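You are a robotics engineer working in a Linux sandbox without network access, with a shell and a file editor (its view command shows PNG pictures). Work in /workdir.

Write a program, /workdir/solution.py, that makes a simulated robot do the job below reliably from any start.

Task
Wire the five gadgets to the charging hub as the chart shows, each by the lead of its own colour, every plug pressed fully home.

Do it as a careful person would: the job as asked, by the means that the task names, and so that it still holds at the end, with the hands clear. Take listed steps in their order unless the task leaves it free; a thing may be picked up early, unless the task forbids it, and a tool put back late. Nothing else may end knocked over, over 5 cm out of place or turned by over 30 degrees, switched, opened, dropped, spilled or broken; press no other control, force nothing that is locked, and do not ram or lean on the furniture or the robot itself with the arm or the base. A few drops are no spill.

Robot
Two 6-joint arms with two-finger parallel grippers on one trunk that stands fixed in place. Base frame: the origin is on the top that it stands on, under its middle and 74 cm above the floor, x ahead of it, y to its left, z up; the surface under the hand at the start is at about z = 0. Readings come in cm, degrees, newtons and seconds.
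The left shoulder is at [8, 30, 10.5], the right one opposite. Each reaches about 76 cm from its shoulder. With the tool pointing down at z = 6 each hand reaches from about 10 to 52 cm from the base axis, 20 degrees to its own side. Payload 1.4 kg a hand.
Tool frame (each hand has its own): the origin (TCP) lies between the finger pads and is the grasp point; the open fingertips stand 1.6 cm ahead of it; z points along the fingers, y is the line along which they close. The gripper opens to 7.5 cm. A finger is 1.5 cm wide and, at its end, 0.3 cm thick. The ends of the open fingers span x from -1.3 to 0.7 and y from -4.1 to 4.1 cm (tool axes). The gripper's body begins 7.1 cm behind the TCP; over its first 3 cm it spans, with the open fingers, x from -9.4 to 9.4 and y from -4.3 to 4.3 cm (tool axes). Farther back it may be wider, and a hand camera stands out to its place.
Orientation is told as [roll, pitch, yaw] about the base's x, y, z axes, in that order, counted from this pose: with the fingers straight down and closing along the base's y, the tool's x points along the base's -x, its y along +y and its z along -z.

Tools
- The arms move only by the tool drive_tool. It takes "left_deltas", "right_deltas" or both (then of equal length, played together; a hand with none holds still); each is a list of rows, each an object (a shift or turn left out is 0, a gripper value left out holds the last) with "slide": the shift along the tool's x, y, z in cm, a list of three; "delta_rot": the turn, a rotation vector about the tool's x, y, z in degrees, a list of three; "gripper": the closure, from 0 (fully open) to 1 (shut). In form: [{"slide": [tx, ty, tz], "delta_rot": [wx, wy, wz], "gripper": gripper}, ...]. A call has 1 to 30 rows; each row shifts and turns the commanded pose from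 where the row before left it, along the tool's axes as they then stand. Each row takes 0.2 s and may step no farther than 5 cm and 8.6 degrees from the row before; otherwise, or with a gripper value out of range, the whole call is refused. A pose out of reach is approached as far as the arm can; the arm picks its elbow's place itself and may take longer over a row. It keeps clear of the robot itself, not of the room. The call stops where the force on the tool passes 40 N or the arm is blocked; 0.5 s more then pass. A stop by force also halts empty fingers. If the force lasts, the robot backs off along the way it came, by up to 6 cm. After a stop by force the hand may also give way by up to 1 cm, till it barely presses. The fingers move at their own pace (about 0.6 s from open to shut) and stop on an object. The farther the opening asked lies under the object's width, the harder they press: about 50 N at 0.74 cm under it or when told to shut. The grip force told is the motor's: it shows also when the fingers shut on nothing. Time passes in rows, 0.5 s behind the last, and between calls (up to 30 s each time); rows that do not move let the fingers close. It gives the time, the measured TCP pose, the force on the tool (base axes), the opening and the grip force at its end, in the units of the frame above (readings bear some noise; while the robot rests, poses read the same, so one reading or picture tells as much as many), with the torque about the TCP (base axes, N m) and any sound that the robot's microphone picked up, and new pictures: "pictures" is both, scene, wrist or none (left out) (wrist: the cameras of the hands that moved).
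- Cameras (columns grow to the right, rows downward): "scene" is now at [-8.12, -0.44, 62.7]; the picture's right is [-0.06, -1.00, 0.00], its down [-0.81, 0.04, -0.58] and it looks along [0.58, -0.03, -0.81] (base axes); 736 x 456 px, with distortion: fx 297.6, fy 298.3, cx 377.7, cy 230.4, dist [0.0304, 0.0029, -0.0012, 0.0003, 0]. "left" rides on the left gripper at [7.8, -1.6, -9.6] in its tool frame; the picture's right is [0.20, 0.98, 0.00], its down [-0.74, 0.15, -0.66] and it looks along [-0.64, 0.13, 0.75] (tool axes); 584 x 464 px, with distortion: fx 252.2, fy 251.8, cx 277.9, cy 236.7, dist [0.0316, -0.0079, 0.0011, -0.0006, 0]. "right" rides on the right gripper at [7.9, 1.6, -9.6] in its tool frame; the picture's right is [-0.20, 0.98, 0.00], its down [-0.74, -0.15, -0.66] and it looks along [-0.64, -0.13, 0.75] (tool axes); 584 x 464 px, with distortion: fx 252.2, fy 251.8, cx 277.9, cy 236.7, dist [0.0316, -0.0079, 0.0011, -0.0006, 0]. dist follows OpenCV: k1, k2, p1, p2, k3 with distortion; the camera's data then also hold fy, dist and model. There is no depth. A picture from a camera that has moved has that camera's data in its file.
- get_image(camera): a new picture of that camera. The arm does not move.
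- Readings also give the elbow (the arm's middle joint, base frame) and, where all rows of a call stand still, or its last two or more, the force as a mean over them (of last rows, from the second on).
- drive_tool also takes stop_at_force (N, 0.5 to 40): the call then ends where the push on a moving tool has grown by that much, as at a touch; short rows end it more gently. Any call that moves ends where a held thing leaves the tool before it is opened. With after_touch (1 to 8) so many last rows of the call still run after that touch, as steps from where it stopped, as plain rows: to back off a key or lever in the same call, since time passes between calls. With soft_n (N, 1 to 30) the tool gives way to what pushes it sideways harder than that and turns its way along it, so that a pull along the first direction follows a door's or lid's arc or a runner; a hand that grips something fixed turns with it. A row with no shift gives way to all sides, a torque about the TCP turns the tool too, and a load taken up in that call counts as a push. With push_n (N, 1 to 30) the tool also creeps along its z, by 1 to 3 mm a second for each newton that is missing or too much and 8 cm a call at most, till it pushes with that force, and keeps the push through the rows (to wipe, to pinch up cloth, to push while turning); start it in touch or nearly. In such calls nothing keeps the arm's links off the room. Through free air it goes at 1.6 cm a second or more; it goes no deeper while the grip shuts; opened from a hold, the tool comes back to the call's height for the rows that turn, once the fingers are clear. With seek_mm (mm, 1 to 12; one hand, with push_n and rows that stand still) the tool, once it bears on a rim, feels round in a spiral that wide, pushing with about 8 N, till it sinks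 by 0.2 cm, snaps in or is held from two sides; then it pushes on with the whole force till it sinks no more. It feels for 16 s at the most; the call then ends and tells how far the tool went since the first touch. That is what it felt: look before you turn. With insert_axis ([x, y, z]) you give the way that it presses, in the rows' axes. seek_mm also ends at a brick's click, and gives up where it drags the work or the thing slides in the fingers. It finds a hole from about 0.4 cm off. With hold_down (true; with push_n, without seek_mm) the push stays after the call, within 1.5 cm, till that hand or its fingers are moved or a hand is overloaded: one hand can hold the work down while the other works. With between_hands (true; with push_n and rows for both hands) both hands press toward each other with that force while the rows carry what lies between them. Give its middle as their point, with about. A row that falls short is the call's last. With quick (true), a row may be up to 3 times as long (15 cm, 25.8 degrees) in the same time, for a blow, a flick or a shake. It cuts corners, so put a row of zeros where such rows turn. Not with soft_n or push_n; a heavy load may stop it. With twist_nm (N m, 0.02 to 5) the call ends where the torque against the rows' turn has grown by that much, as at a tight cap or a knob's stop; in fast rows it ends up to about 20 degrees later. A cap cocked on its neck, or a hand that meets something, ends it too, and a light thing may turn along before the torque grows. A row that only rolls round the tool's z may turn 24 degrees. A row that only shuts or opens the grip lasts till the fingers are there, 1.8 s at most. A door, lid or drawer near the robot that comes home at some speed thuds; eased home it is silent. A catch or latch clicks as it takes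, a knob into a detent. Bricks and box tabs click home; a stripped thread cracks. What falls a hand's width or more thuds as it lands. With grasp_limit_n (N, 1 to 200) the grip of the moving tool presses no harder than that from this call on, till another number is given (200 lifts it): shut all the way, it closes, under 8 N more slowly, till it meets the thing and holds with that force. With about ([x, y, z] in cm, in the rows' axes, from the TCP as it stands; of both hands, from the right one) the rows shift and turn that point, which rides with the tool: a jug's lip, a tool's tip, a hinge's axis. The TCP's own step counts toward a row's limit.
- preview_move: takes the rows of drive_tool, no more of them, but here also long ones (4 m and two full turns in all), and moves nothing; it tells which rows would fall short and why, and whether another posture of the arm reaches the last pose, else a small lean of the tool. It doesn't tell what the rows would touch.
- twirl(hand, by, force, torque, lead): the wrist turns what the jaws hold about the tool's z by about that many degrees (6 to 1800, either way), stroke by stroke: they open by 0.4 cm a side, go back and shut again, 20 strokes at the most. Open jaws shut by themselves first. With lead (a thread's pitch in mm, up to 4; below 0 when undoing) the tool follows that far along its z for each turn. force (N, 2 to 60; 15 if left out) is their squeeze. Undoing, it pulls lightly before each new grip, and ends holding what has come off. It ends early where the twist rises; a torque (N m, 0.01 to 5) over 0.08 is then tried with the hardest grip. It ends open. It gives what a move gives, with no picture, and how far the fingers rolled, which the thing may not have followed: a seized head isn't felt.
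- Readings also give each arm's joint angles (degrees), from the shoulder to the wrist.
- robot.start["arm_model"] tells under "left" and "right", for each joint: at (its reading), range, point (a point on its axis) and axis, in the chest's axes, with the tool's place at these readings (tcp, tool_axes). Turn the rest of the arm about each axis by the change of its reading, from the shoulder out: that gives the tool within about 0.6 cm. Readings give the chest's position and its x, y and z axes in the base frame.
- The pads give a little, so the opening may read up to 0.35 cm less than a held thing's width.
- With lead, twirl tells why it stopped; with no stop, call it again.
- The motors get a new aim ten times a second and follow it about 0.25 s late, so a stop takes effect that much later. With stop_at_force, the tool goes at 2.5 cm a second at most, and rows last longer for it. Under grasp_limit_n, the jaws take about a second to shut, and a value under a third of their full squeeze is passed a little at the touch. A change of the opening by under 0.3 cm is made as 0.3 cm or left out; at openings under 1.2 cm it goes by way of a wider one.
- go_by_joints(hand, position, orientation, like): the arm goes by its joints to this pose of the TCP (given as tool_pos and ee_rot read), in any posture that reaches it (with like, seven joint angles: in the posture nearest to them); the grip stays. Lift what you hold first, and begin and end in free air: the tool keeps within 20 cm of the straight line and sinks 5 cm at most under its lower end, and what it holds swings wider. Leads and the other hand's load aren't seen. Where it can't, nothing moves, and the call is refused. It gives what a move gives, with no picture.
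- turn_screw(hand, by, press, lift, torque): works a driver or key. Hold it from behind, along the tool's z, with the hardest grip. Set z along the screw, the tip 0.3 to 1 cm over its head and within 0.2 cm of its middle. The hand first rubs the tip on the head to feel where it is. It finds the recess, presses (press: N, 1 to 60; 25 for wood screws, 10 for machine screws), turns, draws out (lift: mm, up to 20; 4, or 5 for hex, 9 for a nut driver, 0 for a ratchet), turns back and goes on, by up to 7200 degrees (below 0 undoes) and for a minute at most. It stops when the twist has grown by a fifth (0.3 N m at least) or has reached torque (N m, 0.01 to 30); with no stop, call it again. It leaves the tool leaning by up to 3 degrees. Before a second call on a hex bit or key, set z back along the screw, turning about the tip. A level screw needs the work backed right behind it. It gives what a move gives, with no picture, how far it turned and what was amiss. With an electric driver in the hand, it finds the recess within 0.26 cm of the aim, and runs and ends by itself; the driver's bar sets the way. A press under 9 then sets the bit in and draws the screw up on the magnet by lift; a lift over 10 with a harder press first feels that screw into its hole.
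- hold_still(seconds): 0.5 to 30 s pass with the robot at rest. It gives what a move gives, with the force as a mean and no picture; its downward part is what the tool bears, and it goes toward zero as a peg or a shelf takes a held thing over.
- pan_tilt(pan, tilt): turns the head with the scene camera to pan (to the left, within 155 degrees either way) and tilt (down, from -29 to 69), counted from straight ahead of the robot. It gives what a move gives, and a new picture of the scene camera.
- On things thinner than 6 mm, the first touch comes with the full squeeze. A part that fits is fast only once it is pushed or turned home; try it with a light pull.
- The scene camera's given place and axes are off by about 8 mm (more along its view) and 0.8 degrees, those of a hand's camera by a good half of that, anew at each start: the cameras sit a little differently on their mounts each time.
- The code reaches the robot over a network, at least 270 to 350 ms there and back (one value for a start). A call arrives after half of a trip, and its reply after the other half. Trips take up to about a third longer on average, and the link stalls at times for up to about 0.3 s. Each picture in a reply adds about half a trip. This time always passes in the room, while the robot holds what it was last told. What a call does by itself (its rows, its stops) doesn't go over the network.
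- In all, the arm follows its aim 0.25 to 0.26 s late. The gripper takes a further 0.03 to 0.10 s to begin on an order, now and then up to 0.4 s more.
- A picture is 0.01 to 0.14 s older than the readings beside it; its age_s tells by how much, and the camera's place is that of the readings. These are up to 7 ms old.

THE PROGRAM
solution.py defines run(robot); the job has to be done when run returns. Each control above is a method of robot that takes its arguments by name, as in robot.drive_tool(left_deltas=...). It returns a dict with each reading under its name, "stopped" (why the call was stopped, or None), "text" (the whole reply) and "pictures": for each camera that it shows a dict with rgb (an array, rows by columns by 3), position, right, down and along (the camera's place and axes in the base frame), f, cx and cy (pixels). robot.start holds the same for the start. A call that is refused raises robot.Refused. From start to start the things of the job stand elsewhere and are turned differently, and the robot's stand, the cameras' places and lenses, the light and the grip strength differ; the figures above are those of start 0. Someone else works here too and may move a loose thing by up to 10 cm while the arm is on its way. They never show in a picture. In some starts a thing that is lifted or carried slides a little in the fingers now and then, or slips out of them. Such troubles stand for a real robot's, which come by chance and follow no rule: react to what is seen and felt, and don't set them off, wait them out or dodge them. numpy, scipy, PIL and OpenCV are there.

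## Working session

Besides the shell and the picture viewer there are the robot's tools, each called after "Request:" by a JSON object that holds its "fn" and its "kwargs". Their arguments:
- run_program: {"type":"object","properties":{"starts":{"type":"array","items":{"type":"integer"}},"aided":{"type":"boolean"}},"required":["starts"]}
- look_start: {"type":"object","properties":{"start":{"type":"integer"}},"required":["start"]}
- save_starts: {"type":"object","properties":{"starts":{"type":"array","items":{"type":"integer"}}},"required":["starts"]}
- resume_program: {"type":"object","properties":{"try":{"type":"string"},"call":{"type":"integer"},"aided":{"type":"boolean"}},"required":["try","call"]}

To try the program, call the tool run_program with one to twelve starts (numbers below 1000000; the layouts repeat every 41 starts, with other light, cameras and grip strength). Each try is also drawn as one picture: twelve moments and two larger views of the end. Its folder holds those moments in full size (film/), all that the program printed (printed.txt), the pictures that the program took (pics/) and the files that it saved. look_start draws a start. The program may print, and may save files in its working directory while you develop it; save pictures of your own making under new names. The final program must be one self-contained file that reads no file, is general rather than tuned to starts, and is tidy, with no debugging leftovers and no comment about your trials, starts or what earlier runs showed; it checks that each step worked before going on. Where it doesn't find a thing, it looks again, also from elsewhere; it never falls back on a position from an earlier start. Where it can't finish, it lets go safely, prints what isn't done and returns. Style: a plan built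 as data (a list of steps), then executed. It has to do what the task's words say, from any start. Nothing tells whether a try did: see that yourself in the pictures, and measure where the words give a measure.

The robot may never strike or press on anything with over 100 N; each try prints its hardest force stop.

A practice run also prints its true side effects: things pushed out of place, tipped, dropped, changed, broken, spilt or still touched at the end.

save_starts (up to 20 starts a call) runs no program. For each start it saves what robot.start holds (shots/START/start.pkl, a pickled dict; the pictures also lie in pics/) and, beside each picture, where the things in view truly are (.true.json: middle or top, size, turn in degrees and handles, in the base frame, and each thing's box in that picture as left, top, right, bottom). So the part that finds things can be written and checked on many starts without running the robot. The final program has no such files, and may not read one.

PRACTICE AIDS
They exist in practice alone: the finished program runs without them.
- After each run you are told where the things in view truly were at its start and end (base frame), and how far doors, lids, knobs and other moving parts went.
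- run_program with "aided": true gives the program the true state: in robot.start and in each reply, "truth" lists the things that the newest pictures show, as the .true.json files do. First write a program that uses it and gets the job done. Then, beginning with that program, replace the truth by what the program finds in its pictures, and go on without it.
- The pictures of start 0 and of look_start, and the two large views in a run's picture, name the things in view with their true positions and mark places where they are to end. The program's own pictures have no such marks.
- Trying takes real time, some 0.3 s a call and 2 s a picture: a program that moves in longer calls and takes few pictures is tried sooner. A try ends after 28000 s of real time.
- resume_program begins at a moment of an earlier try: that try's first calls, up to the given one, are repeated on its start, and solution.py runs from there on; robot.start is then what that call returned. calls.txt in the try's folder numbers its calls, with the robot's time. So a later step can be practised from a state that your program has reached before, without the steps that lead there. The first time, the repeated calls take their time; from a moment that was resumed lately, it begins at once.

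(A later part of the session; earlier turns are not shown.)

```bash
cd /workdir && cat parts/p2_view.py; cat parts/p5_motion.py
```

```text
# ---------------------------------------------------------------- cameras and calibration

class View:
    """A picture with the place it was taken from."""

    def __init__(self, picture, pose=None):
        self.picture = picture
        self.rgb = np.ascontiguousarray(picture["rgb"])
        self.lens = np.array([[picture["f"], 0, picture["cx"]],
                              [0, picture.get("fy", picture["f"]), picture["cy"]], [0, 0, 1.0]])
        self.dist = np.array(picture.get("dist", [0] * 5), float)
        if pose is None:
            u, _, v = np.linalg.svd(np.array([picture["right"], picture["down"], picture["along"]], float).T)
            pose = np.array(picture["position"], float), u @ v
        self.position, self.axes = pose

    def project(self, points):
        local = (points - self.position) @ self.axes
        depth = np.maximum(local[..., 2], 1e-3)
        x, y = np.clip(local[..., 0] / depth, -3, 3), np.clip(local[..., 1] / depth, -3, 3)
        k1, k2, p1, p2, k3 = self.dist
        r = np.minimum(x * x + y * y, 3.0)
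        gain = 1 + r * (k1 + r * (k2 + r * k3))
        u = x * gain + 2 * p1 * x * y + p2 * (r + 2 * x * x)
        v = y * gain + 2 * p2 * x * y + p1 * (r + 2 * y * y)
        pixels = np.stack([self.lens[0, 0] * u + self.lens[0, 2], self.lens[1, 1] * v + self.lens[1, 2]], -1)
        return np.where(local[..., 2:] > 1.0, pixels, -1000.0)

    def local_rays(self, pixels):
        flat = cv2.undistortPoints(np.array(pixels, float).reshape(-1, 1, 2), self.lens, self.dist)[:, 0]
        rays = np.c_[flat, np.ones(len(flat))]
        return rays / np.linalg.norm(rays, axis=1, keepdims=True)

    def on_level(self, pixels, height):
        """Where the rays through these pixels cross a level plane."""
        rays = self.local_rays(pixels) @ self.axes.T
        return self.position + rays * ((height - self.position[2]) / np.minimum(rays[:, 2:], -1e-3))

    def sample(self, points, image=None, outside=0):
        """The picture (or a map laid over it) at a grid of points."""
        pixels = self.project(points).astype(np.float32)
        return cv2.remap(self.rgb if image is None else image, pixels, None, cv2.INTER_LINEAR,
                         borderMode=cv2.BORDER_CONSTANT, borderValue=(outside,) * 4)

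    def shows(self, points, border=0):
        pixels = self.project(points)
        return ((pixels >= border) & (pixels < np.array(self.rgb.shape[1::-1]) - border)).all(-1)


def plane_grid(origin, across, down, across_steps, down_steps):
    return origin + across_steps[None, :, None] * across + down_steps[:, None, None] * down


def matched_rays(views):
    """Features seen in two views: the two view numbers and the two rays in camera axes."""
    sift = cv2.SIFT_create(nfeatures=1500, contrastThreshold=0.012, enable_precise_upscale=True)
    features = []
    for view in views:
        grey = cv2.normalize(cv2.cvtColor(view.rgb, cv2.COLOR_RGB2GRAY), None, 0, 255, cv2.NORM_MINMAX)
        points, marks = sift.detectAndCompute(grey, None)
        marks = np.sqrt(marks / marks.sum(1, keepdims=True))
        features.append((view.local_rays([p.pt for p in points]), marks))
    found = []
    for a, b in itertools.combinations(range(len(views)), 2):
        likeness = features[a][1] @ features[b][1].T
        rows = np.arange(len(likeness))
        best = likeness.argmax(1)
        first = likeness[rows, best]
        mutual = likeness.argmax(0)[best] == rows
        likeness[rows, best] = 0
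        keep = mutual & (1 - first < 0.6 * (1 - likeness.max(1)))
        ray_a, ray_b = features[a][0][keep], features[b][0][best[keep]]
        miss = epipolar_miss(ray_a @ views[a].axes.T, ray_b @ views[b].axes.T, views[b].position - views[a].position)
        keep = (abs(miss) < 9) & (np.linalg.norm(ray_a - ray_b, axis=1) > 0.02)  # the hand's own fingers stand still
        if keep.sum() < 12:
            continue
        ray_a, ray_b = ray_a[keep], ray_b[keep]
        _, agree = cv2.findEssentialMat(ray_a[:, :2] / ray_a[:, 2:], ray_b[:, :2] / ray_b[:, 2:], np.eye(3),
                                        cv2.RANSAC, 0.99, 0.005)
        if agree is not None and agree.sum() >= 10:
            keep = agree[:, 0] > 0
            found.append(np.c_[np.full((keep.sum(), 2), (a, b)), ray_a[keep], ray_b[keep]])
    if not found:
        raise Trouble("the cameras have nothing in common to calibrate by")
    found = np.vstack(found)
    return found[:, 0].astype(int), found[:, 1].astype(int), found[:, 2:5], found[:, 5:]


def epipolar_miss(ray_a, ray_b, baseline):
    """The angle by which two rays miss each other."""
    baseline = baseline / np.maximum(np.linalg.norm(baseline, axis=-1, keepdims=True), 1e-6)
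    normal_a, normal_b = np.cross(baseline, ray_a), np.cross(baseline, ray_b)
    return np.degrees((normal_a * ray_b).sum(1) / np.sqrt((normal_a ** 2 + normal_b ** 2).sum(1) + 1e-6))


def crossing_points(place_a, ray_a, place_b, ray_b):
    cosine = (ray_a * ray_b).sum(1)
    baseline = place_b - place_a
    reach = ((baseline * ray_a).sum(1) - cosine * (baseline * ray_b).sum(1)) / (1 - cosine ** 2 + 1e-9)
    return place_a + ray_a * reach[:, None]


def find_table(points):
    """Picks out the points of the lowest well-filled plane near z = 0."""
    near = (abs(points[:, 2]) < 4) & (points[:, 0] > 5) & (points[:, 0] < 70)
    best, best_score = near, -np.inf
    for slope in itertools.product(np.arange(-0.04, 0.041, 0.005), repeat=2):
        height = points[near, 2] - points[near, :2] @ slope
        counts, edges = np.histogram(height, np.arange(-8, 8, 0.1))
        score = np.convolve(counts, [1, 2, 3, 3, 2, 1, 0, -1, -2, -2, -2], "full")[2:2 + len(counts)]
        if score.max() > best_score:
            best_score = score.max()
            best = near & (abs(points[:, 2] - points[:, :2] @ slope - edges[score.argmax()]) < 0.5)
    return best


def calibrate(shots):
    """Fits the errors of the models so that all pictures agree and the table lies at z = 0.

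    Each shot is (model, what the model needs to place the camera, picture).
    """
    models = list(dict.fromkeys(model for model, _, _ in shots))
    starts = np.cumsum([0] + [len(model.SPREAD) for model in models])
    play = [[0.02] * 6 if isinstance(model, HeadModel) else [0.2] * 3 + [0.07] * 3 for model, _, _ in shots]
    spread = np.concatenate([model.SPREAD for model in models] + play)
    a, b, local_a, local_b = matched_rays([View(picture, model.camera(at)) for model, at, picture in shots])

    def model_poses(values):
        for model, start in zip(models, starts):
            model.errors = values[start:start + len(model.SPREAD)].copy()
        poses = [model.camera(at) for model, at, _ in shots]
        return np.array([pose[0] for pose in poses]), np.array([pose[1] for pose in poses])

    def pose_slopes(values):
        places, axes = model_poses(values)
        slopes = np.c_[np.zeros((6 * len(shots), starts[-1])), np.eye(6 * len(shots))]
        for k in range(starts[-1]):
            new_places, new_axes = model_poses(values + 1e-3 * np.eye(len(values))[k])
            slopes[:, k] = np.c_[turn_vector(new_axes @ axes.transpose(0, 2, 1)), new_places - places].ravel() / 1e-3
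        return slopes

    def sight_lines(values):
        places, axes = model_poses(values)
        loose = values[starts[-1]:].reshape(-1, 6)
        places, axes = places + loose[:, 3:], Rotation.from_rotvec(loose[:, :3], degrees=True).as_matrix() @ axes
        return [places[a], np.einsum("nij,nj->ni", axes[a], local_a), places[b], np.einsum("nij,nj->ni", axes[b], local_b)]

    def misses(lines):
        return np.stack([epipolar_miss(lines[1], lines[3], lines[2] - lines[0]), crossing_points(*lines)[:, 2]])

    values = np.zeros(len(spread))
    on_table = np.zeros(len(a), bool)
    columns = np.c_[6 * a[:, None] + np.arange(6), 6 * b[:, None] + np.arange(6)]
    for step, width in enumerate([3, 2, 1, 0.6, 0.3, 0.2, 0.15, 0.15, 0.15, 0.12, 0.12, 0.12, 0.12]):
        lines = sight_lines(values)
        miss = misses(lines)
        points = crossing_points(*lines)
        blur = np.radians(0.12) * np.linalg.norm(points - lines[0], axis=1) / np.linalg.norm(
            np.cross(lines[1], lines[3]), axis=1) + 0.05
        if step == 7:
            sharp = (abs(miss[0]) < 0.3) & (blur < 0.4)
            on_table[sharp] = find_table(points[sharp])
        slopes = []
        for end, k in itertools.product((0, 2), range(6)):
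            moved = list(lines)
            if k < 3:
                moved[end + 1] = lines[end + 1] @ turn(1e-3 * np.eye(3)[k]).T
            else:
                moved[end] = lines[end] + 1e-3 * np.eye(3)[k - 3]
            slopes.append((misses(moved) - miss) / 1e-3)
        slopes = np.stack(slopes, -1)
        weight = np.stack([0.3 / (width ** 2 + miss[0] ** 2),
                           0.3 * on_table / (blur ** 2 + (miss[1] ** 2 if step > 7 else 0))])
        normal, pull = np.zeros((6 * len(shots),) * 2), np.zeros(6 * len(shots))
        np.add.at(normal, (columns[:, :, None], columns[:, None, :]), np.einsum("kn,kni,knj->nij", weight, slopes, slopes))
        np.add.at(pull, columns, np.einsum("kn,kni->ni", weight * miss, slopes))
        chain = pose_slopes(values)
        values = values - np.linalg.solve(chain.T @ normal @ chain + np.diag(spread ** -2.0),
                                          chain.T @ pull + values / spread ** 2)
    good = abs(misses(sight_lines(values))[0]) < 0.25
    calibrate.debug = values[starts[-1]:].reshape(-1, 6), np.bincount(np.r_[a[good], b[good]], minlength=len(shots)), points, on_table, good  #DEV
    return np.bincount(np.r_[a[good], b[good]], minlength=len(shots))


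# ---------------------------------------------------------------- moving the arms

PARKED = np.array([0, -35, 70, 28, 0, 0.0])  # reared up, out of the head camera's way
READY = np.array([0, -20, 85, 70, 0, 0.0])
OPENING = 7.5
FRICTION = np.array([0.42, 0.6, 0.7, 0.62, 0.55, 0.52])  # the lead that a joint needs to move at all
LINK_RADII = (4.0, 4.8, 3.6, 4.0)
# The hand as balls (x, y, z, radius) in the tool's axes; a finger's y counts outward from its pad.
FINGER = np.array([(0.7, 0.1, 1.6, 0), (-1.3, 0.1, 1.6, 0), (-2.2, 0.4, -0.5, 0), (-3.6, 0.6, -2.6, 0), (-6, 0.8, -4.8, 0),
                   (0.7, 0, -1.5, 0), (0.7, 1.6, -1.7, 0), (0.7, 3.2, -5, 0), (-3, 3, -6, 0)])
PALM = np.array([(x, y, z, 0) for x in (-9.4, -6, -2.7, 0.6) for y in (-4.3, -1.5, 1.5, 4.3) for z in (-7.1, -10)]
                + [(-4.4, 0, -12, 3.3), (-4.4, 0, -15.5, 3.3), (3.5, 0, -12, 1.2)])
BALL = np.array([v / np.linalg.norm(v) for v in itertools.product((-1, 0, 1), repeat=3) if any(v)])
TRUNK = (0, 0, 0, 4.5, 4.5, 70)
ARM_BASES = [(x, 30 * side, 0, *size) for side in (1, -1) for x, *size in ((7, 6, 6, 15.5), (6, 5.3, 11.5, 6))]


@dataclass(frozen=True)
class Room:
    """What a moving arm has to keep clear of."""
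    boxes: tuple  # (x, y, heading, half depth, half width, height), standing on the table
    wall: float
    floor: float = 0.0
    load: tuple = ()  # balls in the tool's axes for what the hand holds

    @staticmethod
    def gaps(balls, boxes):
        boxes = np.array(boxes, float)
        offset = balls[:, None, :2] - boxes[:, :2]
        cosine, sine = np.cos(np.radians(boxes[:, 2])), np.sin(np.radians(boxes[:, 2]))
        beyond = np.stack([abs(offset[..., 0] * cosine + offset[..., 1] * sine) - boxes[:, 3],
                           abs(offset[..., 1] * cosine - offset[..., 0] * sine) - boxes[:, 4],
                           balls[:, None, 2] - boxes[:, 5]])
        return np.linalg.norm(np.maximum(beyond, 0), axis=0) + np.minimum(beyond.max(0), 0) - balls[:, 3:]

    def clearance(self, arm, q, opening):
        corners, axes = arm.model.links(q)
        hand = np.vstack([(FINGER + [0, opening / 2, 0, 0]) * [1, side, 1, 1] for side in (1, -1)]
                         + [PALM, [*arm.model.mount[0], 1.8], *self.load])
        hand[:, :3] = corners[-1] + (hand[:, :3] + TCP_FROM_WRIST) @ axes.T
        links = np.vstack([np.c_[np.linspace(a, b, count), np.full(count, radius)]
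                           for a, b, radius, count in zip(corners, corners[1:], LINK_RADII, (6, 2, 7, 3))])
        outward = np.cross(corners[-1] - corners[-2], along(q[0] + 90)) / WRIST
        balls = np.vstack([hand, links[3:], [*corners[-1] + 5.3 * outward, 3.8]])  # the last is the wrist's motor
        own_arm = np.linalg.norm(hand[:, None, :3] - links[:5, :3], axis=2) - hand[:, 3:] - links[:5, 3]
        body = min(self.gaps(balls, [TRUNK]).min(), self.gaps(hand, ARM_BASES).min(), own_arm.min()) - arm.shyness
        return min(self.gaps(balls, self.boxes).min(), body,
                   (self.wall - balls[:, 1] - balls[:, 3]).min(), (balls[:, 2] - balls[:, 3]).min() - self.floor)


def box_round(body, pose, grow=0.0):
    return (*pose, body.depth / 2 + grow, body.width / 2 + grow, body.height + grow)


def joint_line(start, goal, step=3.0):
    count = int(abs(goal - start).max() / step) + 1
    return [start + (goal - start) * k / count for k in range(1, count + 1)]


class Arm:
    """One arm.  Its soft joints trail the command, so it is told a learned lead beyond each goal."""

    def __init__(self, station, hand):
        self.station, self.hand = station, hand
        self.model = ArmModel(hand, station.reply)
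        self.told = self.q
        self.lead = {1: FRICTION.copy(), -1: -FRICTION}
        self.parked = False
        self.shyness = 0.0  # a further gap to the robot's body, which grows whenever the robot balks at a move
        self.rest_height = 0.0  # the height of the TCP at which what it holds stands on the table

    @property
    def q(self):
        return read_joints(self.station.reply, self.hand)

    @property
    def pose(self):
        return self.model.tool(self.q)

    @property
    def opening(self):
        return self.station.reply[self.hand + "_width"]

    @property
    def force(self):
        return np.array(self.station.reply[self.hand + "_wrist_force"])

    @property
    def middle_lead(self):
        return (self.lead[1] + self.lead[-1]) / 2

    def solids(self, q, opening):
        """Convex solids that cover the arm in a picture."""
        corners, axes = self.model.links(q)
        tcp = corners[-1] + axes @ TCP_FROM_WRIST
        hand = [(FINGER[:, :3] + [0, opening / 2, 0]) * [1, side, 1] for side in (1, -1)] + [block(-9.4, 0.9, 9.4, -10, -5.6)]
        return [tcp + part @ axes.T for part in hand] + [
            np.vstack([a + radius * BALL, b + radius * BALL])
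            for a, b, radius in zip([corners[0] * [1, 1, 0], *corners], [*corners, tcp - 13 * axes[:, 2]], (6, *LINK_RADII, 4))]

    def row(self, start, goal):
        """The row that leads from one joint command to another, and its size in cm."""
        (position, axes), (new_position, new_axes) = forward(self.hand, start), forward(self.hand, goal)
        slide, twist = axes.T @ (new_position - position), turn_vector(axes.T @ new_axes)
        return {"slide": slide.tolist(), "delta_rot": twist.tolist()}, max(np.linalg.norm(slide), np.linalg.norm(twist) / 1.72)

    def rows_through(self, commands, step):
        """Rows of at most this step (or, for 0, one a command) through these joint commands, and the command after each."""
        fine = [self.told]
        for command in commands:
            single = not step and self.row(fine[-1], command)[1] < 4.95
            fine += [command] if single else joint_line(fine[-1], command, 0.3 * min(step, 3) or 2.5)
        rows, last = [], fine[0]
        for q, ahead in zip(fine[1:], [*fine[2:], None]):
            if ahead is None or self.row(last, ahead)[1] > step:
                rows.append((self.row(last, q)[0], q))
                last = q
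        return rows

    def drive(self, commands, step=4.5, opening=None, still=0, look=False):
        """Plays joint commands."""
        rows = self.rows_through(commands, step)
        rows += [({}, rows[-1][1] if rows else self.told)] * max(still + look, not rows)
        if opening is not None:
            rows[0] = {**rows[0][0], "gripper": float(np.clip(1 - opening / OPENING, 0, 1))}, rows[0][1]
        while rows:
            batch, rows = rows[:30], rows[30:]
            reply = self.station.call("drive_tool", **{self.hand + "_deltas": [row for row, _ in batch]},
                                      pictures="wrist" if look and not rows else "none")
            self.told = batch[-1][1]
            note(self.hand[0], len(batch), np.round(self.pose[0], 2), np.round(self.told - self.q, 1), self.force, self.opening)  #DEV
            if reply["stopped"] or "as far as the arm can" in reply["text"]:
                for arm in self.station.arms:
                    arm.told = arm.q
                self.shyness += 0.8 * ("meet the robot's body" in reply["text"] and self.shyness < 2)
                raise Trouble(f"the {self.hand} arm stopped: {reply['stopped'] or 'it fell short'}")

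    def grip(self, opening):
        self.drive([], opening=opening)
        self.rest_height = self.pose[0][2]

    def look(self):
        """What the hand's camera shows now, and the pixels that the hand itself hides."""
        pictures = self.station.reply.get("pictures") or {}
        if self.hand not in pictures:
            pictures = self.station.robot.get_image(camera=self.hand)["pictures"]
        view = View(pictures[self.hand], self.model.camera(self.q))
        return view, covered(view, self.solids(self.q, self.opening)[:3], 3)

    def follow(self, path, push=None, **options):
        """Goes along a path of joint readings, with the lead that each joint's way of moving needs.

        The push is a force that the tool is to exert meanwhile, and the point of the tool where it acts.
        """
        commands, last, way = [], self.q, np.zeros(6)
        for q in path:
            way = np.where(abs(q - last) > 0.06, np.sign(q - last), way)
            last = np.where(abs(q - last) > 0.06, q, last)
            commands.append(q + self.lead[1] * (1 + way) / 2 + self.lead[-1] * (1 - way) / 2
                            + (self.model.lead_for_force(q, *push) if push else 0))
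        self.drive(commands, **options)
        if not push:
            surprise = np.clip(path[-1] - self.q, -0.6, 0.6)
            for sign in (1, -1):
                self.lead[sign] = np.clip(self.lead[sign] + surprise * np.where(way == sign, 0.7, 0.3), -2.5, 2.5)

    def exerted(self, direction, point):
        """The force along a direction that the joints' lag behind their command stands for."""
        unit = self.model.lead_for_force(self.q, direction, point)
        return (self.told - self.q - self.middle_lead) @ unit / (unit @ unit)

    def straight(self, goal, start=None, step=1.0):
        """The joint path of a straight move to a pose, or None if it leaves the arm's reach."""
        start = start or self.pose
        twist = turn_vector(start[1].T @ goal[1])
        count = int(max(np.linalg.norm(goal[0] - start[0]), np.linalg.norm(twist) / 3) / step) + 1
        path = [self.model.joints(start[0] + (goal[0] - start[0]) * k / count, start[1] @ turn(twist * k / count))
                for k in range(1, count + 1)]
        path = [q for k, q in enumerate(path, 1) if q is not None or 2 < k or k == count]  # it may begin at a joint's limit
        return None if any(q is None for q in path) else path

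    def move(self, position, axes=None, **options):
        path = self.straight((position, self.pose[1] if axes is None else axes))
        if path is None:
            raise Trouble(f"the {self.hand} arm cannot reach that far")
        self.follow(path, **options)

    def settle(self, position, axes, within=0.08, **options):
        """Moves to a pose and corrects what the friction leaves."""
        for _ in range(3):
            self.move(position, axes, **options)
            if np.linalg.norm(self.pose[0] - position) < within:
                break

    def is_clear(self, path, room, margin, opening=None):
        opening = self.opening if opening is None else opening
        return path is not None and all(room.clearance(self, q, opening) > margin for q in path[::-1])

    def route(self, start, goal, room, opening):
        """A joint path that keeps clear of the room: direct, by way of raised poses, or by a detour."""
        margin = min(1.5, *(room.clearance(self, q, opening) - 0.2 for q in (start, goal)))

        def raised(q):
            position, axes = self.model.tool(q)
            lifts = [self.model.joints(position + rise * UP, axes) for rise in (14, 8, 4)]
            return [[]] + [[lift] for lift in lifts if lift is not None][:1] + [[np.r_[q[0], READY[1:]]]]

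        chance = np.random.default_rng(0)
        detours = ([chance.uniform([-70, -35, 60, 30, -30, -60], [70, 20, 120, 80, 30, 60])] for _ in range(60))
        for stops in itertools.chain((a + b for a in raised(start) for b in raised(goal)), detours):
            stops = [start, *stops, goal]
            path = [q for a, b in zip(stops, stops[1:]) for q in joint_line(a, b)]
            if self.is_clear(path, room, margin, opening):
                return path
        raise Trouble(f"the {self.hand} arm has no free way")

    def level_route(self, start, goal, room, opening, rises):
        """A path of straight moves that keeps what the hand holds level and low, or None."""
        ends = [self.model.joints(*pose) for pose in (start, goal)]
        if any(q is None for q in ends):
            return None
        margin = min(0.6, *(room.clearance(self, q, opening) - 0.15 for q in ends))
        asides = [np.array([x, y, 0.0]) for x, y in ((0, 0), (-4, 0), (-9, 0), (-15, 0), (7, 0), (0, 7), (0, -7))]
        ways = [[start, (start[0] + a + rise * UP, start[1]), (goal[0] + b + rise * UP, goal[1]), goal]
                for rise in rises for a in asides for b in asides[:4]]
        for stops in sorted(ways, key=lambda way: sum(np.linalg.norm(b[0] - a[0]) for a, b in zip(way, way[1:]))):
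            legs = [self.straight(b, a) for a, b in zip(stops, stops[1:])]
            if all(self.is_clear(leg, room, margin, opening) for leg in legs):
                return sum(legs, [])
        return None

    def reaches(self, poses, room, margin, opening):
        joints = [self.model.joints(*pose) for pose in poses]
        return all(q is not None for q in joints) and self.is_clear(joints, room, margin, opening)

    def travel(self, goal, room, opening=None, **options):
        """Goes to these joint readings through free air."""
        self.station.other(self).park(room)
        if self.parked:
            self.parked = False
            self.drive([READY])
        self.follow(self.route(self.q, goal, room, max(self.opening, opening or 0)), opening=opening, **options)

    def let_go(self, room):
        position, axes = self.pose
        if self.station.reply[self.hand + "_gripper_force"] > 5:
            with contextlib.suppress(Trouble):
                self.move(position * [1, 1, 0] + self.rest_height * UP, axes, step=1.0)
        self.grip(min(self.opening + 1.6, OPENING))
        position, axes = self.pose
        margin = min(0, room.clearance(self, self.q, self.opening)) - 0.1
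        for shift in (7 * UP, -9 * axes[:, 2], 2 * UP - 6 * along(0)):
            path = self.straight((position + shift, axes))
            if self.is_clear(path, room, margin):
                with contextlib.suppress(Trouble):
                    return self.follow(path, step=2.0)

    def fold(self):
        """Goes from near READY to PARKED.  The move by joints leaves the command exactly known again."""
        position, axes = forward(self.hand, READY)
        orientation = Rotation.from_matrix(axes @ DOWN).as_euler("xyz", degrees=True)
        self.station.call("go_by_joints", hand=self.hand, position=position.tolist(), orientation=orientation.tolist())
        self.told = READY
        self.drive([PARKED])
        self.parked = True

    def park(self, room):
        if not self.parked:
            self.drive(self.route(self.q, READY, room, self.opening))
            self.fold()
```

```bash
cd /workdir && cat parts/p3_things.py
```

```text
# ---------------------------------------------------------------- the things and how they look

def block(x0, x1, width, z0, z1):
    return np.array(list(itertools.product((x0, x1), (-width / 2, width / 2), (z0, z1))), float)


def drum(radius, z0, z1):
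    return np.array([radius * along(a) + z * UP for a in range(0, 360, 30) for z in (z0, z1)])


@dataclass(frozen=True)
class Face:
    """A printed side of a thing.  Its marks are (text, y, height on the side, width, height, ink)."""
    origin: tuple
    up: tuple
    width: float
    marks: tuple  # ink is above 0 if lighter than the ground, below 0 if darker


@dataclass(frozen=True)
class Body:
    """A thing with sockets.  Its x runs from the face, through its middle, to its back."""
    name: str
    depth: float
    width: float
    height: float
    solids: tuple  # the parts that have its colour
    socket: str
    lettering: tuple
    socket_ys: tuple = (0.0,)
    lead: float = 40.0  # about how far apart its lead lets the two plugs lie

    @property
    def face(self):
        sockets = tuple((text, y, SOCKET_HEIGHT, *look) for y in self.socket_ys for text, *look in SOCKET_MARKS[self.socket])
        return Face((-self.depth / 2, 0, 0), (0, 0, 1), self.width, self.lettering + sockets)


@dataclass(frozen=True)
class PlugShape:
    """A plug.  Its x runs toward the metal tip and is 0 at the front of the handle."""
    width: float
    height: float
    length: float
    tip: float
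    tip_width: float


SOCKET_HEIGHT = 2.8
RAIL_HEIGHT = 4.0
HUB_TAB = 1.9  # how far the tabs that hold the hub stand out from its sides
PORT_OFFSETS = {1: 7.2, 2: 3.6, 3: 0.0, 4: -3.6, 5: -7.2}
SOCKET_MARKS = {"wide": (("box", 1.5, 0.75, 0.5), ("box", 1.32, 0.57, 0.0)),
                "flat": (("box", 1.1, 0.5, 0.4), ("box", 0.88, 0.32, -0.7)),
                "round": (("dot", 0.8, 0.8, 0.4), ("dot", 0.58, 0.58, -0.7))}
PLUGS = {"wide": PlugShape(1.8, 1.0, 2.7, 0.9, 1.2),
         "flat": PlugShape(1.4, 0.9, 2.7, 0.7, 0.8),
         "round": PlugShape(1.2, 1.1, 2.7, 1.0, 0.55)}
HUB = Body("hub", 7.8, 19.6, 5.8, (block(-3.9, 3.9, 19.6, 0, 5.8),), "wide",
           tuple((str(n), y, 4.8, 0.6 if n == 1 else 0.95, 1.65, 1) for n, y in PORT_OFFSETS.items()),
           tuple(PORT_OFFSETS.values()))
HUB_TOP = Face((0, 0, HUB.height), (1, 0, 0), HUB.width,
               (("USB CHARGING HUB  60 W", 0, 2.4, 13.7, 0.8, 0.8),
                *((str(n), y, -1.7, 1.0 if n == 1 else 1.5, 2.8, 1) for n, y in PORT_OFFSETS.items())))
GADGETS = {
    "red": Body("pocket radio", 6.0, 11.0, 8.5, (block(-3, 3, 11, 0, 7.5),), "round",
                (("RADIO", 0, 4.68, 4.83, 1.12, 1), ("5V IN", 0, 1.17, 2.4, 0.75, 1), ("box", 0, 6.47, 9.28, 1.0, 0.8),
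                 *(("box", y, 1.2 + 0.5 * k, 2.4, 0.18, -0.6) for y in (-3.5, 3.5) for k in range(7)))),
    "blue": Body("battery pack", 8.5, 7.2, 13.8, (block(-4.25, 4.25, 7.2, 0, 11.2),), "flat",
                 (("BATTERY", 0, 4.68, 5.55, 0.92, 1), ("5V IN", 0, 1.17, 2.4, 0.75, 1), ("40000 mAh", 0, 8.17, 4.2, 0.62, 0.7)),
                 lead=27.0),
    "white": Body("wifi router", 6.5, 8.0, 14.5, (block(-3.25, 3.25, 8, 0, 9.7),), "flat",
                  (("ROUTER", 0, 4.67, 6.08, 1.08, -1), ("5V IN", 0, 1.17, 2.4, 0.75, -0.7), ("WIFI", 0, 6.67, 2.62, 0.92, -0.7),
                   *(("dot", y, 8.02, 0.43, 0.43, -0.8) for y in (1.53, 0.42, -0.71, -1.83))), lead=27.0),
    "yellow": Body("emergency lantern", 8.2, 8.2, 15.0, (block(-4.1, 4.1, 8.2, 0, 5.8), drum(3.9, 13.2, 14.4)), "round",
                   (("LANTERN", 0, 4.66, 6.25, 0.92, -1), ("5V IN", 0, 1.17, 2.4, 0.75, -0.7))),
    "green": Body("mosquito trap", 8.8, 8.8, 13.5, (block(-4.4, 4.4, 8.8, 0, 5.8), drum(3.9, 11.7, 12.9)), "flat",
                  (("TRAP", 0, 4.67, 4.35, 1.15, 1), ("5V IN", 0, 1.17, 2.4, 0.75, 1)))}

WOOD = np.array([0.8, 0.56])  # the table's green and blue as shares of its red
# Colours as multiples of the table's own colour, which cancels the light and the camera's cast.
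TINTS = {"red": (0.8, 0.33, 0.44), "blue": (0.28, 0.55, 1.35), "green": (0.45, 1.05, 0.97),
         "yellow": (1.3, 1.3, 0.55), "white": (1.2, 1.42, 1.92)}
# The share of its colour that a thin cord keeps in a head view.
CORD_LEVELS = {"red": 0.25, "blue": 0.35, "green": 0.25, "yellow": 0.45, "white": 0.6}


def placed(points, pose):
    return points @ rz(pose[2]).T + [pose[0], pose[1], 0]


def ramp(value, low, high):
    return np.clip((value - low) / (high - low), 0, 1)


def shares_against(relative):
    light = relative.mean(2)
    chroma = (relative - light[..., None]) / (light[..., None] + 0.03)
    shares = {}
    for colour, tint in TINTS.items():
        direction = np.array(tint, np.float32) / np.float32(np.mean(tint)) - 1
        size = np.linalg.norm(direction)
        toward = chroma @ (direction / size)
        aside = np.sqrt(np.maximum((chroma ** 2).sum(2) - toward ** 2, 0))
        shares[colour] = ramp(toward - 1.7 * np.maximum(aside - 0.04, 0), 0, size) * ramp(light, 0.12, 0.25)
    strong = np.max([shares[colour] for colour in TINTS if colour != "white"], 0)
    shares["grey"] = shares["white"] * (1 - ramp(shares["blue"], 0.5, 0.75))
    shares["white"] = shares["grey"] * ramp(relative[..., 0], 0.45, 0.75)
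    shares["bright white"] = shares["grey"] * ramp(relative[..., 0], 0.85, 1.05)
    brown = np.maximum(chroma[..., 0] - chroma[..., 2], 0)
    shares["dark"] = (1 - ramp(light + brown, 0.5, 0.65)) * (1 - ramp(strong, 0.4, 0.7))
    return {name: share.astype(np.float32) for name, share in shares.items()}


def colour_shares(view, centre, radius):
    """For each colour, how much of it every pixel holds.  The table round the centre is the reference."""
    steps = np.linspace(-radius, radius, 70)
    grid = plane_grid(np.array([centre[0], centre[1], 0]), along(0), along(90), steps, steps)
    table = view.sample(grid)[view.shows(grid, 2)].astype(np.float32)
    table = table[(abs(table[:, 1:] - table[:, :1] * WOOD) < table[:, :1] * [0.12, 0.17]).all(1) & (table[:, 0] > 55)]
    if len(table) < 20:
        raise Trouble("the table is not in the picture")
    relative = view.rgb / np.median(table, axis=0)
    smooth = cv2.blur(relative, (3, 3))
    bare = (np.ptp(smooth, axis=2) < 0.16 * smooth.mean(2)) & (smooth.mean(2) > 0.45)
    bare = cv2.erode(bare.astype(np.float32), np.ones((5, 5)))
    nearby = (cv2.GaussianBlur(relative * bare[..., None], (0, 0), 14) + 0.05) / (
        cv2.GaussianBlur(bare, (0, 0), 14)[..., None] + 0.05)
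    shares = shares_against(relative / nearby)
    blurred = shares_against(cv2.GaussianBlur(relative / nearby, (0, 0), 0.8))
    return shares | {colour + " cord": np.minimum(blurred[colour] / level, 1) for colour, level in CORD_LEVELS.items()}


def evidence(shares, colour):
    """+1 where a pixel has the colour, -1 where it shows bare table, 0 where something else may hide it."""
    other = np.max([shares[name] for name in (*TINTS, "dark") if name != colour], 0)
    own = ramp(shares[colour], 0.3, 0.7) if colour in ("white", "blue") else ramp(shares[colour], 0.2, 0.55)
    return own - (1 - own) * (1 - ramp(other, 0.35, 0.7))


def covered(view, solids, grow=0):
    """The pixels that these convex solids cover."""
    mask = np.zeros(view.rgb.shape[:2], np.uint8)
    for solid in solids:
        pixels = view.project(solid)
        pixels = pixels[pixels[:, 0] > -999]
        if len(pixels) > 2:
            cv2.fillConvexPoly(mask, cv2.convexHull(np.round(pixels).astype(np.int32)), 1)
    return cv2.dilate(mask, np.ones((2 * grow + 1,) * 2, np.uint8)) > 0


class Outline:
    """Sums a map over the outline of a convex solid, smoothly in the solid's place."""

    STEPS = (np.arange(24) + 0.5) / 24

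    def __init__(self, view, values):
        self.view = view
        self.rows = np.cumsum(values, 1, dtype=np.float32) - values / 2
        self.rows[[0, -1]] = 0

    def total(self, solid):
        corners = cv2.convexHull(self.view.project(solid).astype(np.float32))[:, 0]
        edges = np.roll(corners, -1, 0) - corners
        points = (corners[:, None] + edges[:, None] * self.STEPS[:, None]).astype(np.float32)
        sums = cv2.remap(self.rows, points, None, cv2.INTER_LINEAR, borderMode=cv2.BORDER_REPLICATE)
        return float(sums.mean(1) @ edges[:, 1])


def best_fit(score, start, steps, rounds=120):
    start = np.array(start, float)
    result = minimize(lambda x: -score(x), start, method="Nelder-Mead",
                      options={"initial_simplex": np.vstack([start, start + np.diag(steps)]), "maxfev": rounds})
    return result.x, -result.fun


def fit_outlines(parts, pose, steps):
    """The pose on the table at which the parts, each (Outline, solid), cover most of their colours."""
    return best_fit(lambda p: sum(outline.total(placed(solid, p)) for outline, solid in parts), pose, steps)


def area(view, solid):
    return cv2.contourArea(cv2.convexHull(view.project(solid).astype(np.float32)))


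def find_body(view, values, body, x_range, y_range):
    """The pose of the hub or a gadget in a head view, or None."""
    xs, ys = np.arange(*x_range), np.arange(*y_range)
    inner = np.vstack([solid.mean(0) + (solid - solid.mean(0)) * k for solid in body.solids for k in (0.4, 0.8)])
    score = np.mean([view.sample(plane_grid(point, along(0), along(90), xs, ys), values) for point in inner], 0)
    row, column = np.unravel_index(score.argmax(), score.shape)
    outline = Outline(view, values)
    parts = [(outline, solid) for solid in body.solids]
    if body is HUB:
        place, total = best_fit(lambda p: outline.total(placed(body.solids[0], (*p, 0))), (xs[column], ys[row]), (1, 1))
        pose = np.r_[place, 0.0]
    else:
        pose, total = max((fit_outlines(parts, (xs[column], ys[row], h), (1, 1, 8)) for h in (-25, 0, 25)),
                          key=lambda fit: fit[1])
        if abs(body.depth - body.width) < 0.5:
            pose[2] = (pose[2] + 45) % 90 - 45
    share = total / sum(area(view, placed(solid, pose)) for solid in body.solids)
    return pose if share > (0.25 if body is HUB else 0.1) else None


def plug_solids(shape):
    """Handle, metal tip and cord sleeve of a plug that lies on the table."""
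    middle = shape.height / 2
    return (block(-shape.length, 0, shape.width - 0.1, 0.08, shape.height - 0.03),
            block(0.15, shape.tip, shape.tip_width, middle - 0.2, middle + 0.2),
            block(-shape.length - 0.7, -shape.length - 0.15, 0.45, middle - 0.2, middle + 0.2))


def plug_kernel(cell):
    """Answers to a plug's handle in a map from above: filled, and bare on either side."""
    steps = np.arange(-round(3 / cell), round(3 / cell) + 1) * cell
    x, y = np.meshgrid(abs(steps), abs(steps))
    handle = (x < 1.3) & (y < 0.6)
    beside = (x < 2.2) & (y > 1.3) & (y < 1.9)
    return handle / handle.sum() - 0.8 * beside / beside.sum()


@dataclass
class Sighting:
    """A plug as one picture shows it."""
    pose: np.ndarray
    quality: float  # about 1 for a clear plug with a lead behind it
    breadth: float  # the width of its handle

    @property
    def middle(self):
        return self.pose[:2] - 1.35 * along(self.pose[2])[:2]


def lead_behind(view, cord, middle, heading):
    """How plainly a lead runs back from a handle with this middle and heading."""
    steps = np.arange(0.6, 2.9, 0.25)
    lines = np.array([[middle - 1.9 * along(heading) - step * along(heading + bend) + rise * step * UP for step in steps]
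                      for bend in range(-30, 31, 6) for rise in (-0.1, 0.2)])
    return np.sort(view.sample(lines, cord), 1)[:, :6].mean(1).max()


def fit_plug(view, shares, colour, shape, hidden, middle, heading):
    """Fits a plug to the handle that shows at this place, trying both ways along this heading."""
    own, cord = (np.where(hidden, np.float32(0), shares[name]) for name in (colour, colour + " cord"))
    inside = plane_grid(middle, along(heading), along(heading + 90), np.linspace(-1, 1, 9), np.linspace(-0.4, 0.4, 5))
    level = max(np.median(view.sample(inside, own)), 0.3)
    coloured = Outline(view, np.where(hidden, -0.3, 2 * np.minimum(own / level, 1) - 1))
    metal = Outline(view, shares["grey"] - 0.4 - (own if colour != "white" else 0))
    handle, tip, sleeve = plug_solids(shape)
    leads = {way: lead_behind(view, cord, middle, way) for way in (heading, heading + 180)}
    fits = []
    for way in (way for way in leads if leads[way] > max(leads.values()) - 0.45):
        pose, total = fit_outlines([(coloured, handle), (metal, tip)], (*(middle + 1.35 * along(way))[:2], way), (0.3, 0.3, 8))
        size, centre = area(view, placed(handle, pose)), placed(np.array([-1.35, 0, 0.5]), pose)
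        lead = lead_behind(view, cord, centre, pose[2])
        fits.append(((total + coloured.total(placed(sleeve, pose))) / size + 0.35 * lead, total / size, lead, pose, centre))
    _, filled, lead, pose, centre = max(fits, key=lambda fit: fit[0])
    section = view.sample(plane_grid(centre, along(pose[2]), along(pose[2] + 90),
                                     np.linspace(-0.8, 0.8, 9), np.arange(-1.6, 1.65, 0.1)), own / level)
    quality = min(filled / 0.6, 1) * (0.5 + 0.5 * min(lead / 0.5, 1))
    if colour == "blue":  # a white plug in the shade is bluish
        quality *= ramp(level, 0.4, 0.6)
    sighting = Sighting(np.array([*pose[:2], wrap(pose[2])]), quality, 0.1 * np.median(section.sum(0)) * level ** 0.5)
    sighting.debug = level, np.median(view.sample(inside, shares["white"])), [round(float(f[0]), 2) for f in fits]  #DEV
    return sighting


def find_plugs(view, shares, colour, shape, hidden, x_range, y_range, cell, count):
    """The likeliest plugs of one colour that lie on the table, best first."""
    xs, ys = np.arange(*x_range, cell), np.arange(*y_range, cell)
    above = view.sample(plane_grid(0.6 * UP, along(0), along(90), xs, ys),
                        shares["bright white" if colour == "white" else colour] * ~hidden)
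    kernel = plug_kernel(cell).astype(np.float32)
    centre = (len(kernel) - 1) / 2
    headings = np.arange(0, 180, 15)
    scores = np.array([cv2.filter2D(above, -1, cv2.warpAffine(
        kernel, cv2.getRotationMatrix2D((centre, centre), -float(h), 1), kernel.shape)) for h in headings])
    best = scores.max(0)
    found = []
    for _ in range(count):
        row, column = np.unravel_index(best.argmax(), best.shape)
        strength = best[row, column]
        if strength < 0.2:
            break
        cv2.circle(best, (int(column), int(row)), int(1.5 / cell), 0, -1)
        sighting = fit_plug(view, shares, colour, shape, hidden, np.array([xs[column], ys[row], 0.5]),
                            headings[scores[:, row, column].argmax()])
        sighting.quality *= min(strength / 0.4, 1)
        if all(distance(sighting.middle, other.middle) > 1.1 for other in found):
            found.append(sighting)
    return sorted(found, key=lambda sighting: -sighting.quality)


def find_wall(view, shares, hub):
    """The y at which the table ends on the left, or at which the view does."""
    ys = np.arange(hub[1] + 25, hub[1] + 70, 0.5)
    grid = plane_grid(np.zeros(3), along(90), along(0), ys, np.arange(15.0, 70))
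    bare = (view.sample(grid, np.max([shares[name] for name in (*TINTS, "grey", "dark")], 0), outside=1) < 0.3).mean(0)
    return ys[bare > 0.2].max() if (bare > 0.2).any() else ys[0]


def read_chart(view, shares, hub):
    """The port of each colour: the chart has one row a port, each with a bar in the lead's colour."""
    grid = plane_grid(np.array([hub[0] + HUB.depth, hub[1], 0]), along(90), ry(30) @ UP,
                      np.arange(45, -45, -0.25), np.arange(55, 3, -0.25))
    bars = {}
    for colour in ("red", "blue", "green", "yellow"):
        filled = cv2.blur(view.sample(grid, np.maximum(evidence(shares, colour), 0)), (90, 15))[:-28]
        if filled.max() < 0.15:
            return None
        bars[colour] = np.unravel_index(filled.argmax(), filled.shape)
    order = sorted(bars, key=bars.get)
    rows, columns = np.array([bars[colour] for colour in order]).T
    gaps = np.diff(rows)
    if np.ptp(columns) > 25 or gaps.min() < 12:
        return None
    if gaps.max() > 1.5 * gaps.min():
        order.insert(gaps.argmax() + 1, "white")
    else:  # the white row is the first or the last: it is where one more number tag stands
        grey = cv2.GaussianBlur(view.sample(grid).mean(2).astype(np.float32), (0, 0), 2)
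        middle = int(np.median(columns))

        def tag_strip(row):
            return cv2.getRectSubPix(grey, (60, 21), (middle - 105.0, float(row)))

        usual = np.mean([tag_strip(row) for row in rows], 0)
        above, below = (cv2.matchTemplate(tag_strip(row), usual, cv2.TM_CCOEFF_NORMED).item()
                        for row in (rows[0] - gaps.mean(), rows[-1] + gaps.mean()))
        order.insert(0 if above > below else 4, "white")
    return {colour: port for port, colour in enumerate(order, 1)}


def body_hull(body, pose):
    return placed(block(-body.depth / 2, body.depth / 2, body.width, 0, body.height), pose)


def rail_x(hub):
    return hub[0] + HUB.depth / 2 + 0.25


def rail_solid(hub):
    return block(rail_x(hub), rail_x(hub) + 1, 100, 0, RAIL_HEIGHT) + [0, hub[1], 0]


def find_gadget(view, shares, colour, hub):
    values = evidence(shares, colour)
    values[covered(view, [rail_solid(hub)]) & (values < 0)] = 0
    rows, columns = np.mgrid[:values.shape[0], :values.shape[1]]
    floor = view.on_level(np.c_[columns.ravel(), rows.ravel()], 0).reshape(*values.shape, 3)
    if colour == "white":  # the chart's stand and the walls are white as well
        values[(floor[..., 0] > rail_x(hub) + 4) | (abs(floor[..., 1] - hub[1]) > 46)] = 0
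    return find_body(view, values, GADGETS[colour], (hub[0] - 24, hub[0] + (5 if colour == "white" else 22)),
                     (hub[1] - 56, hub[1] + 48))
```

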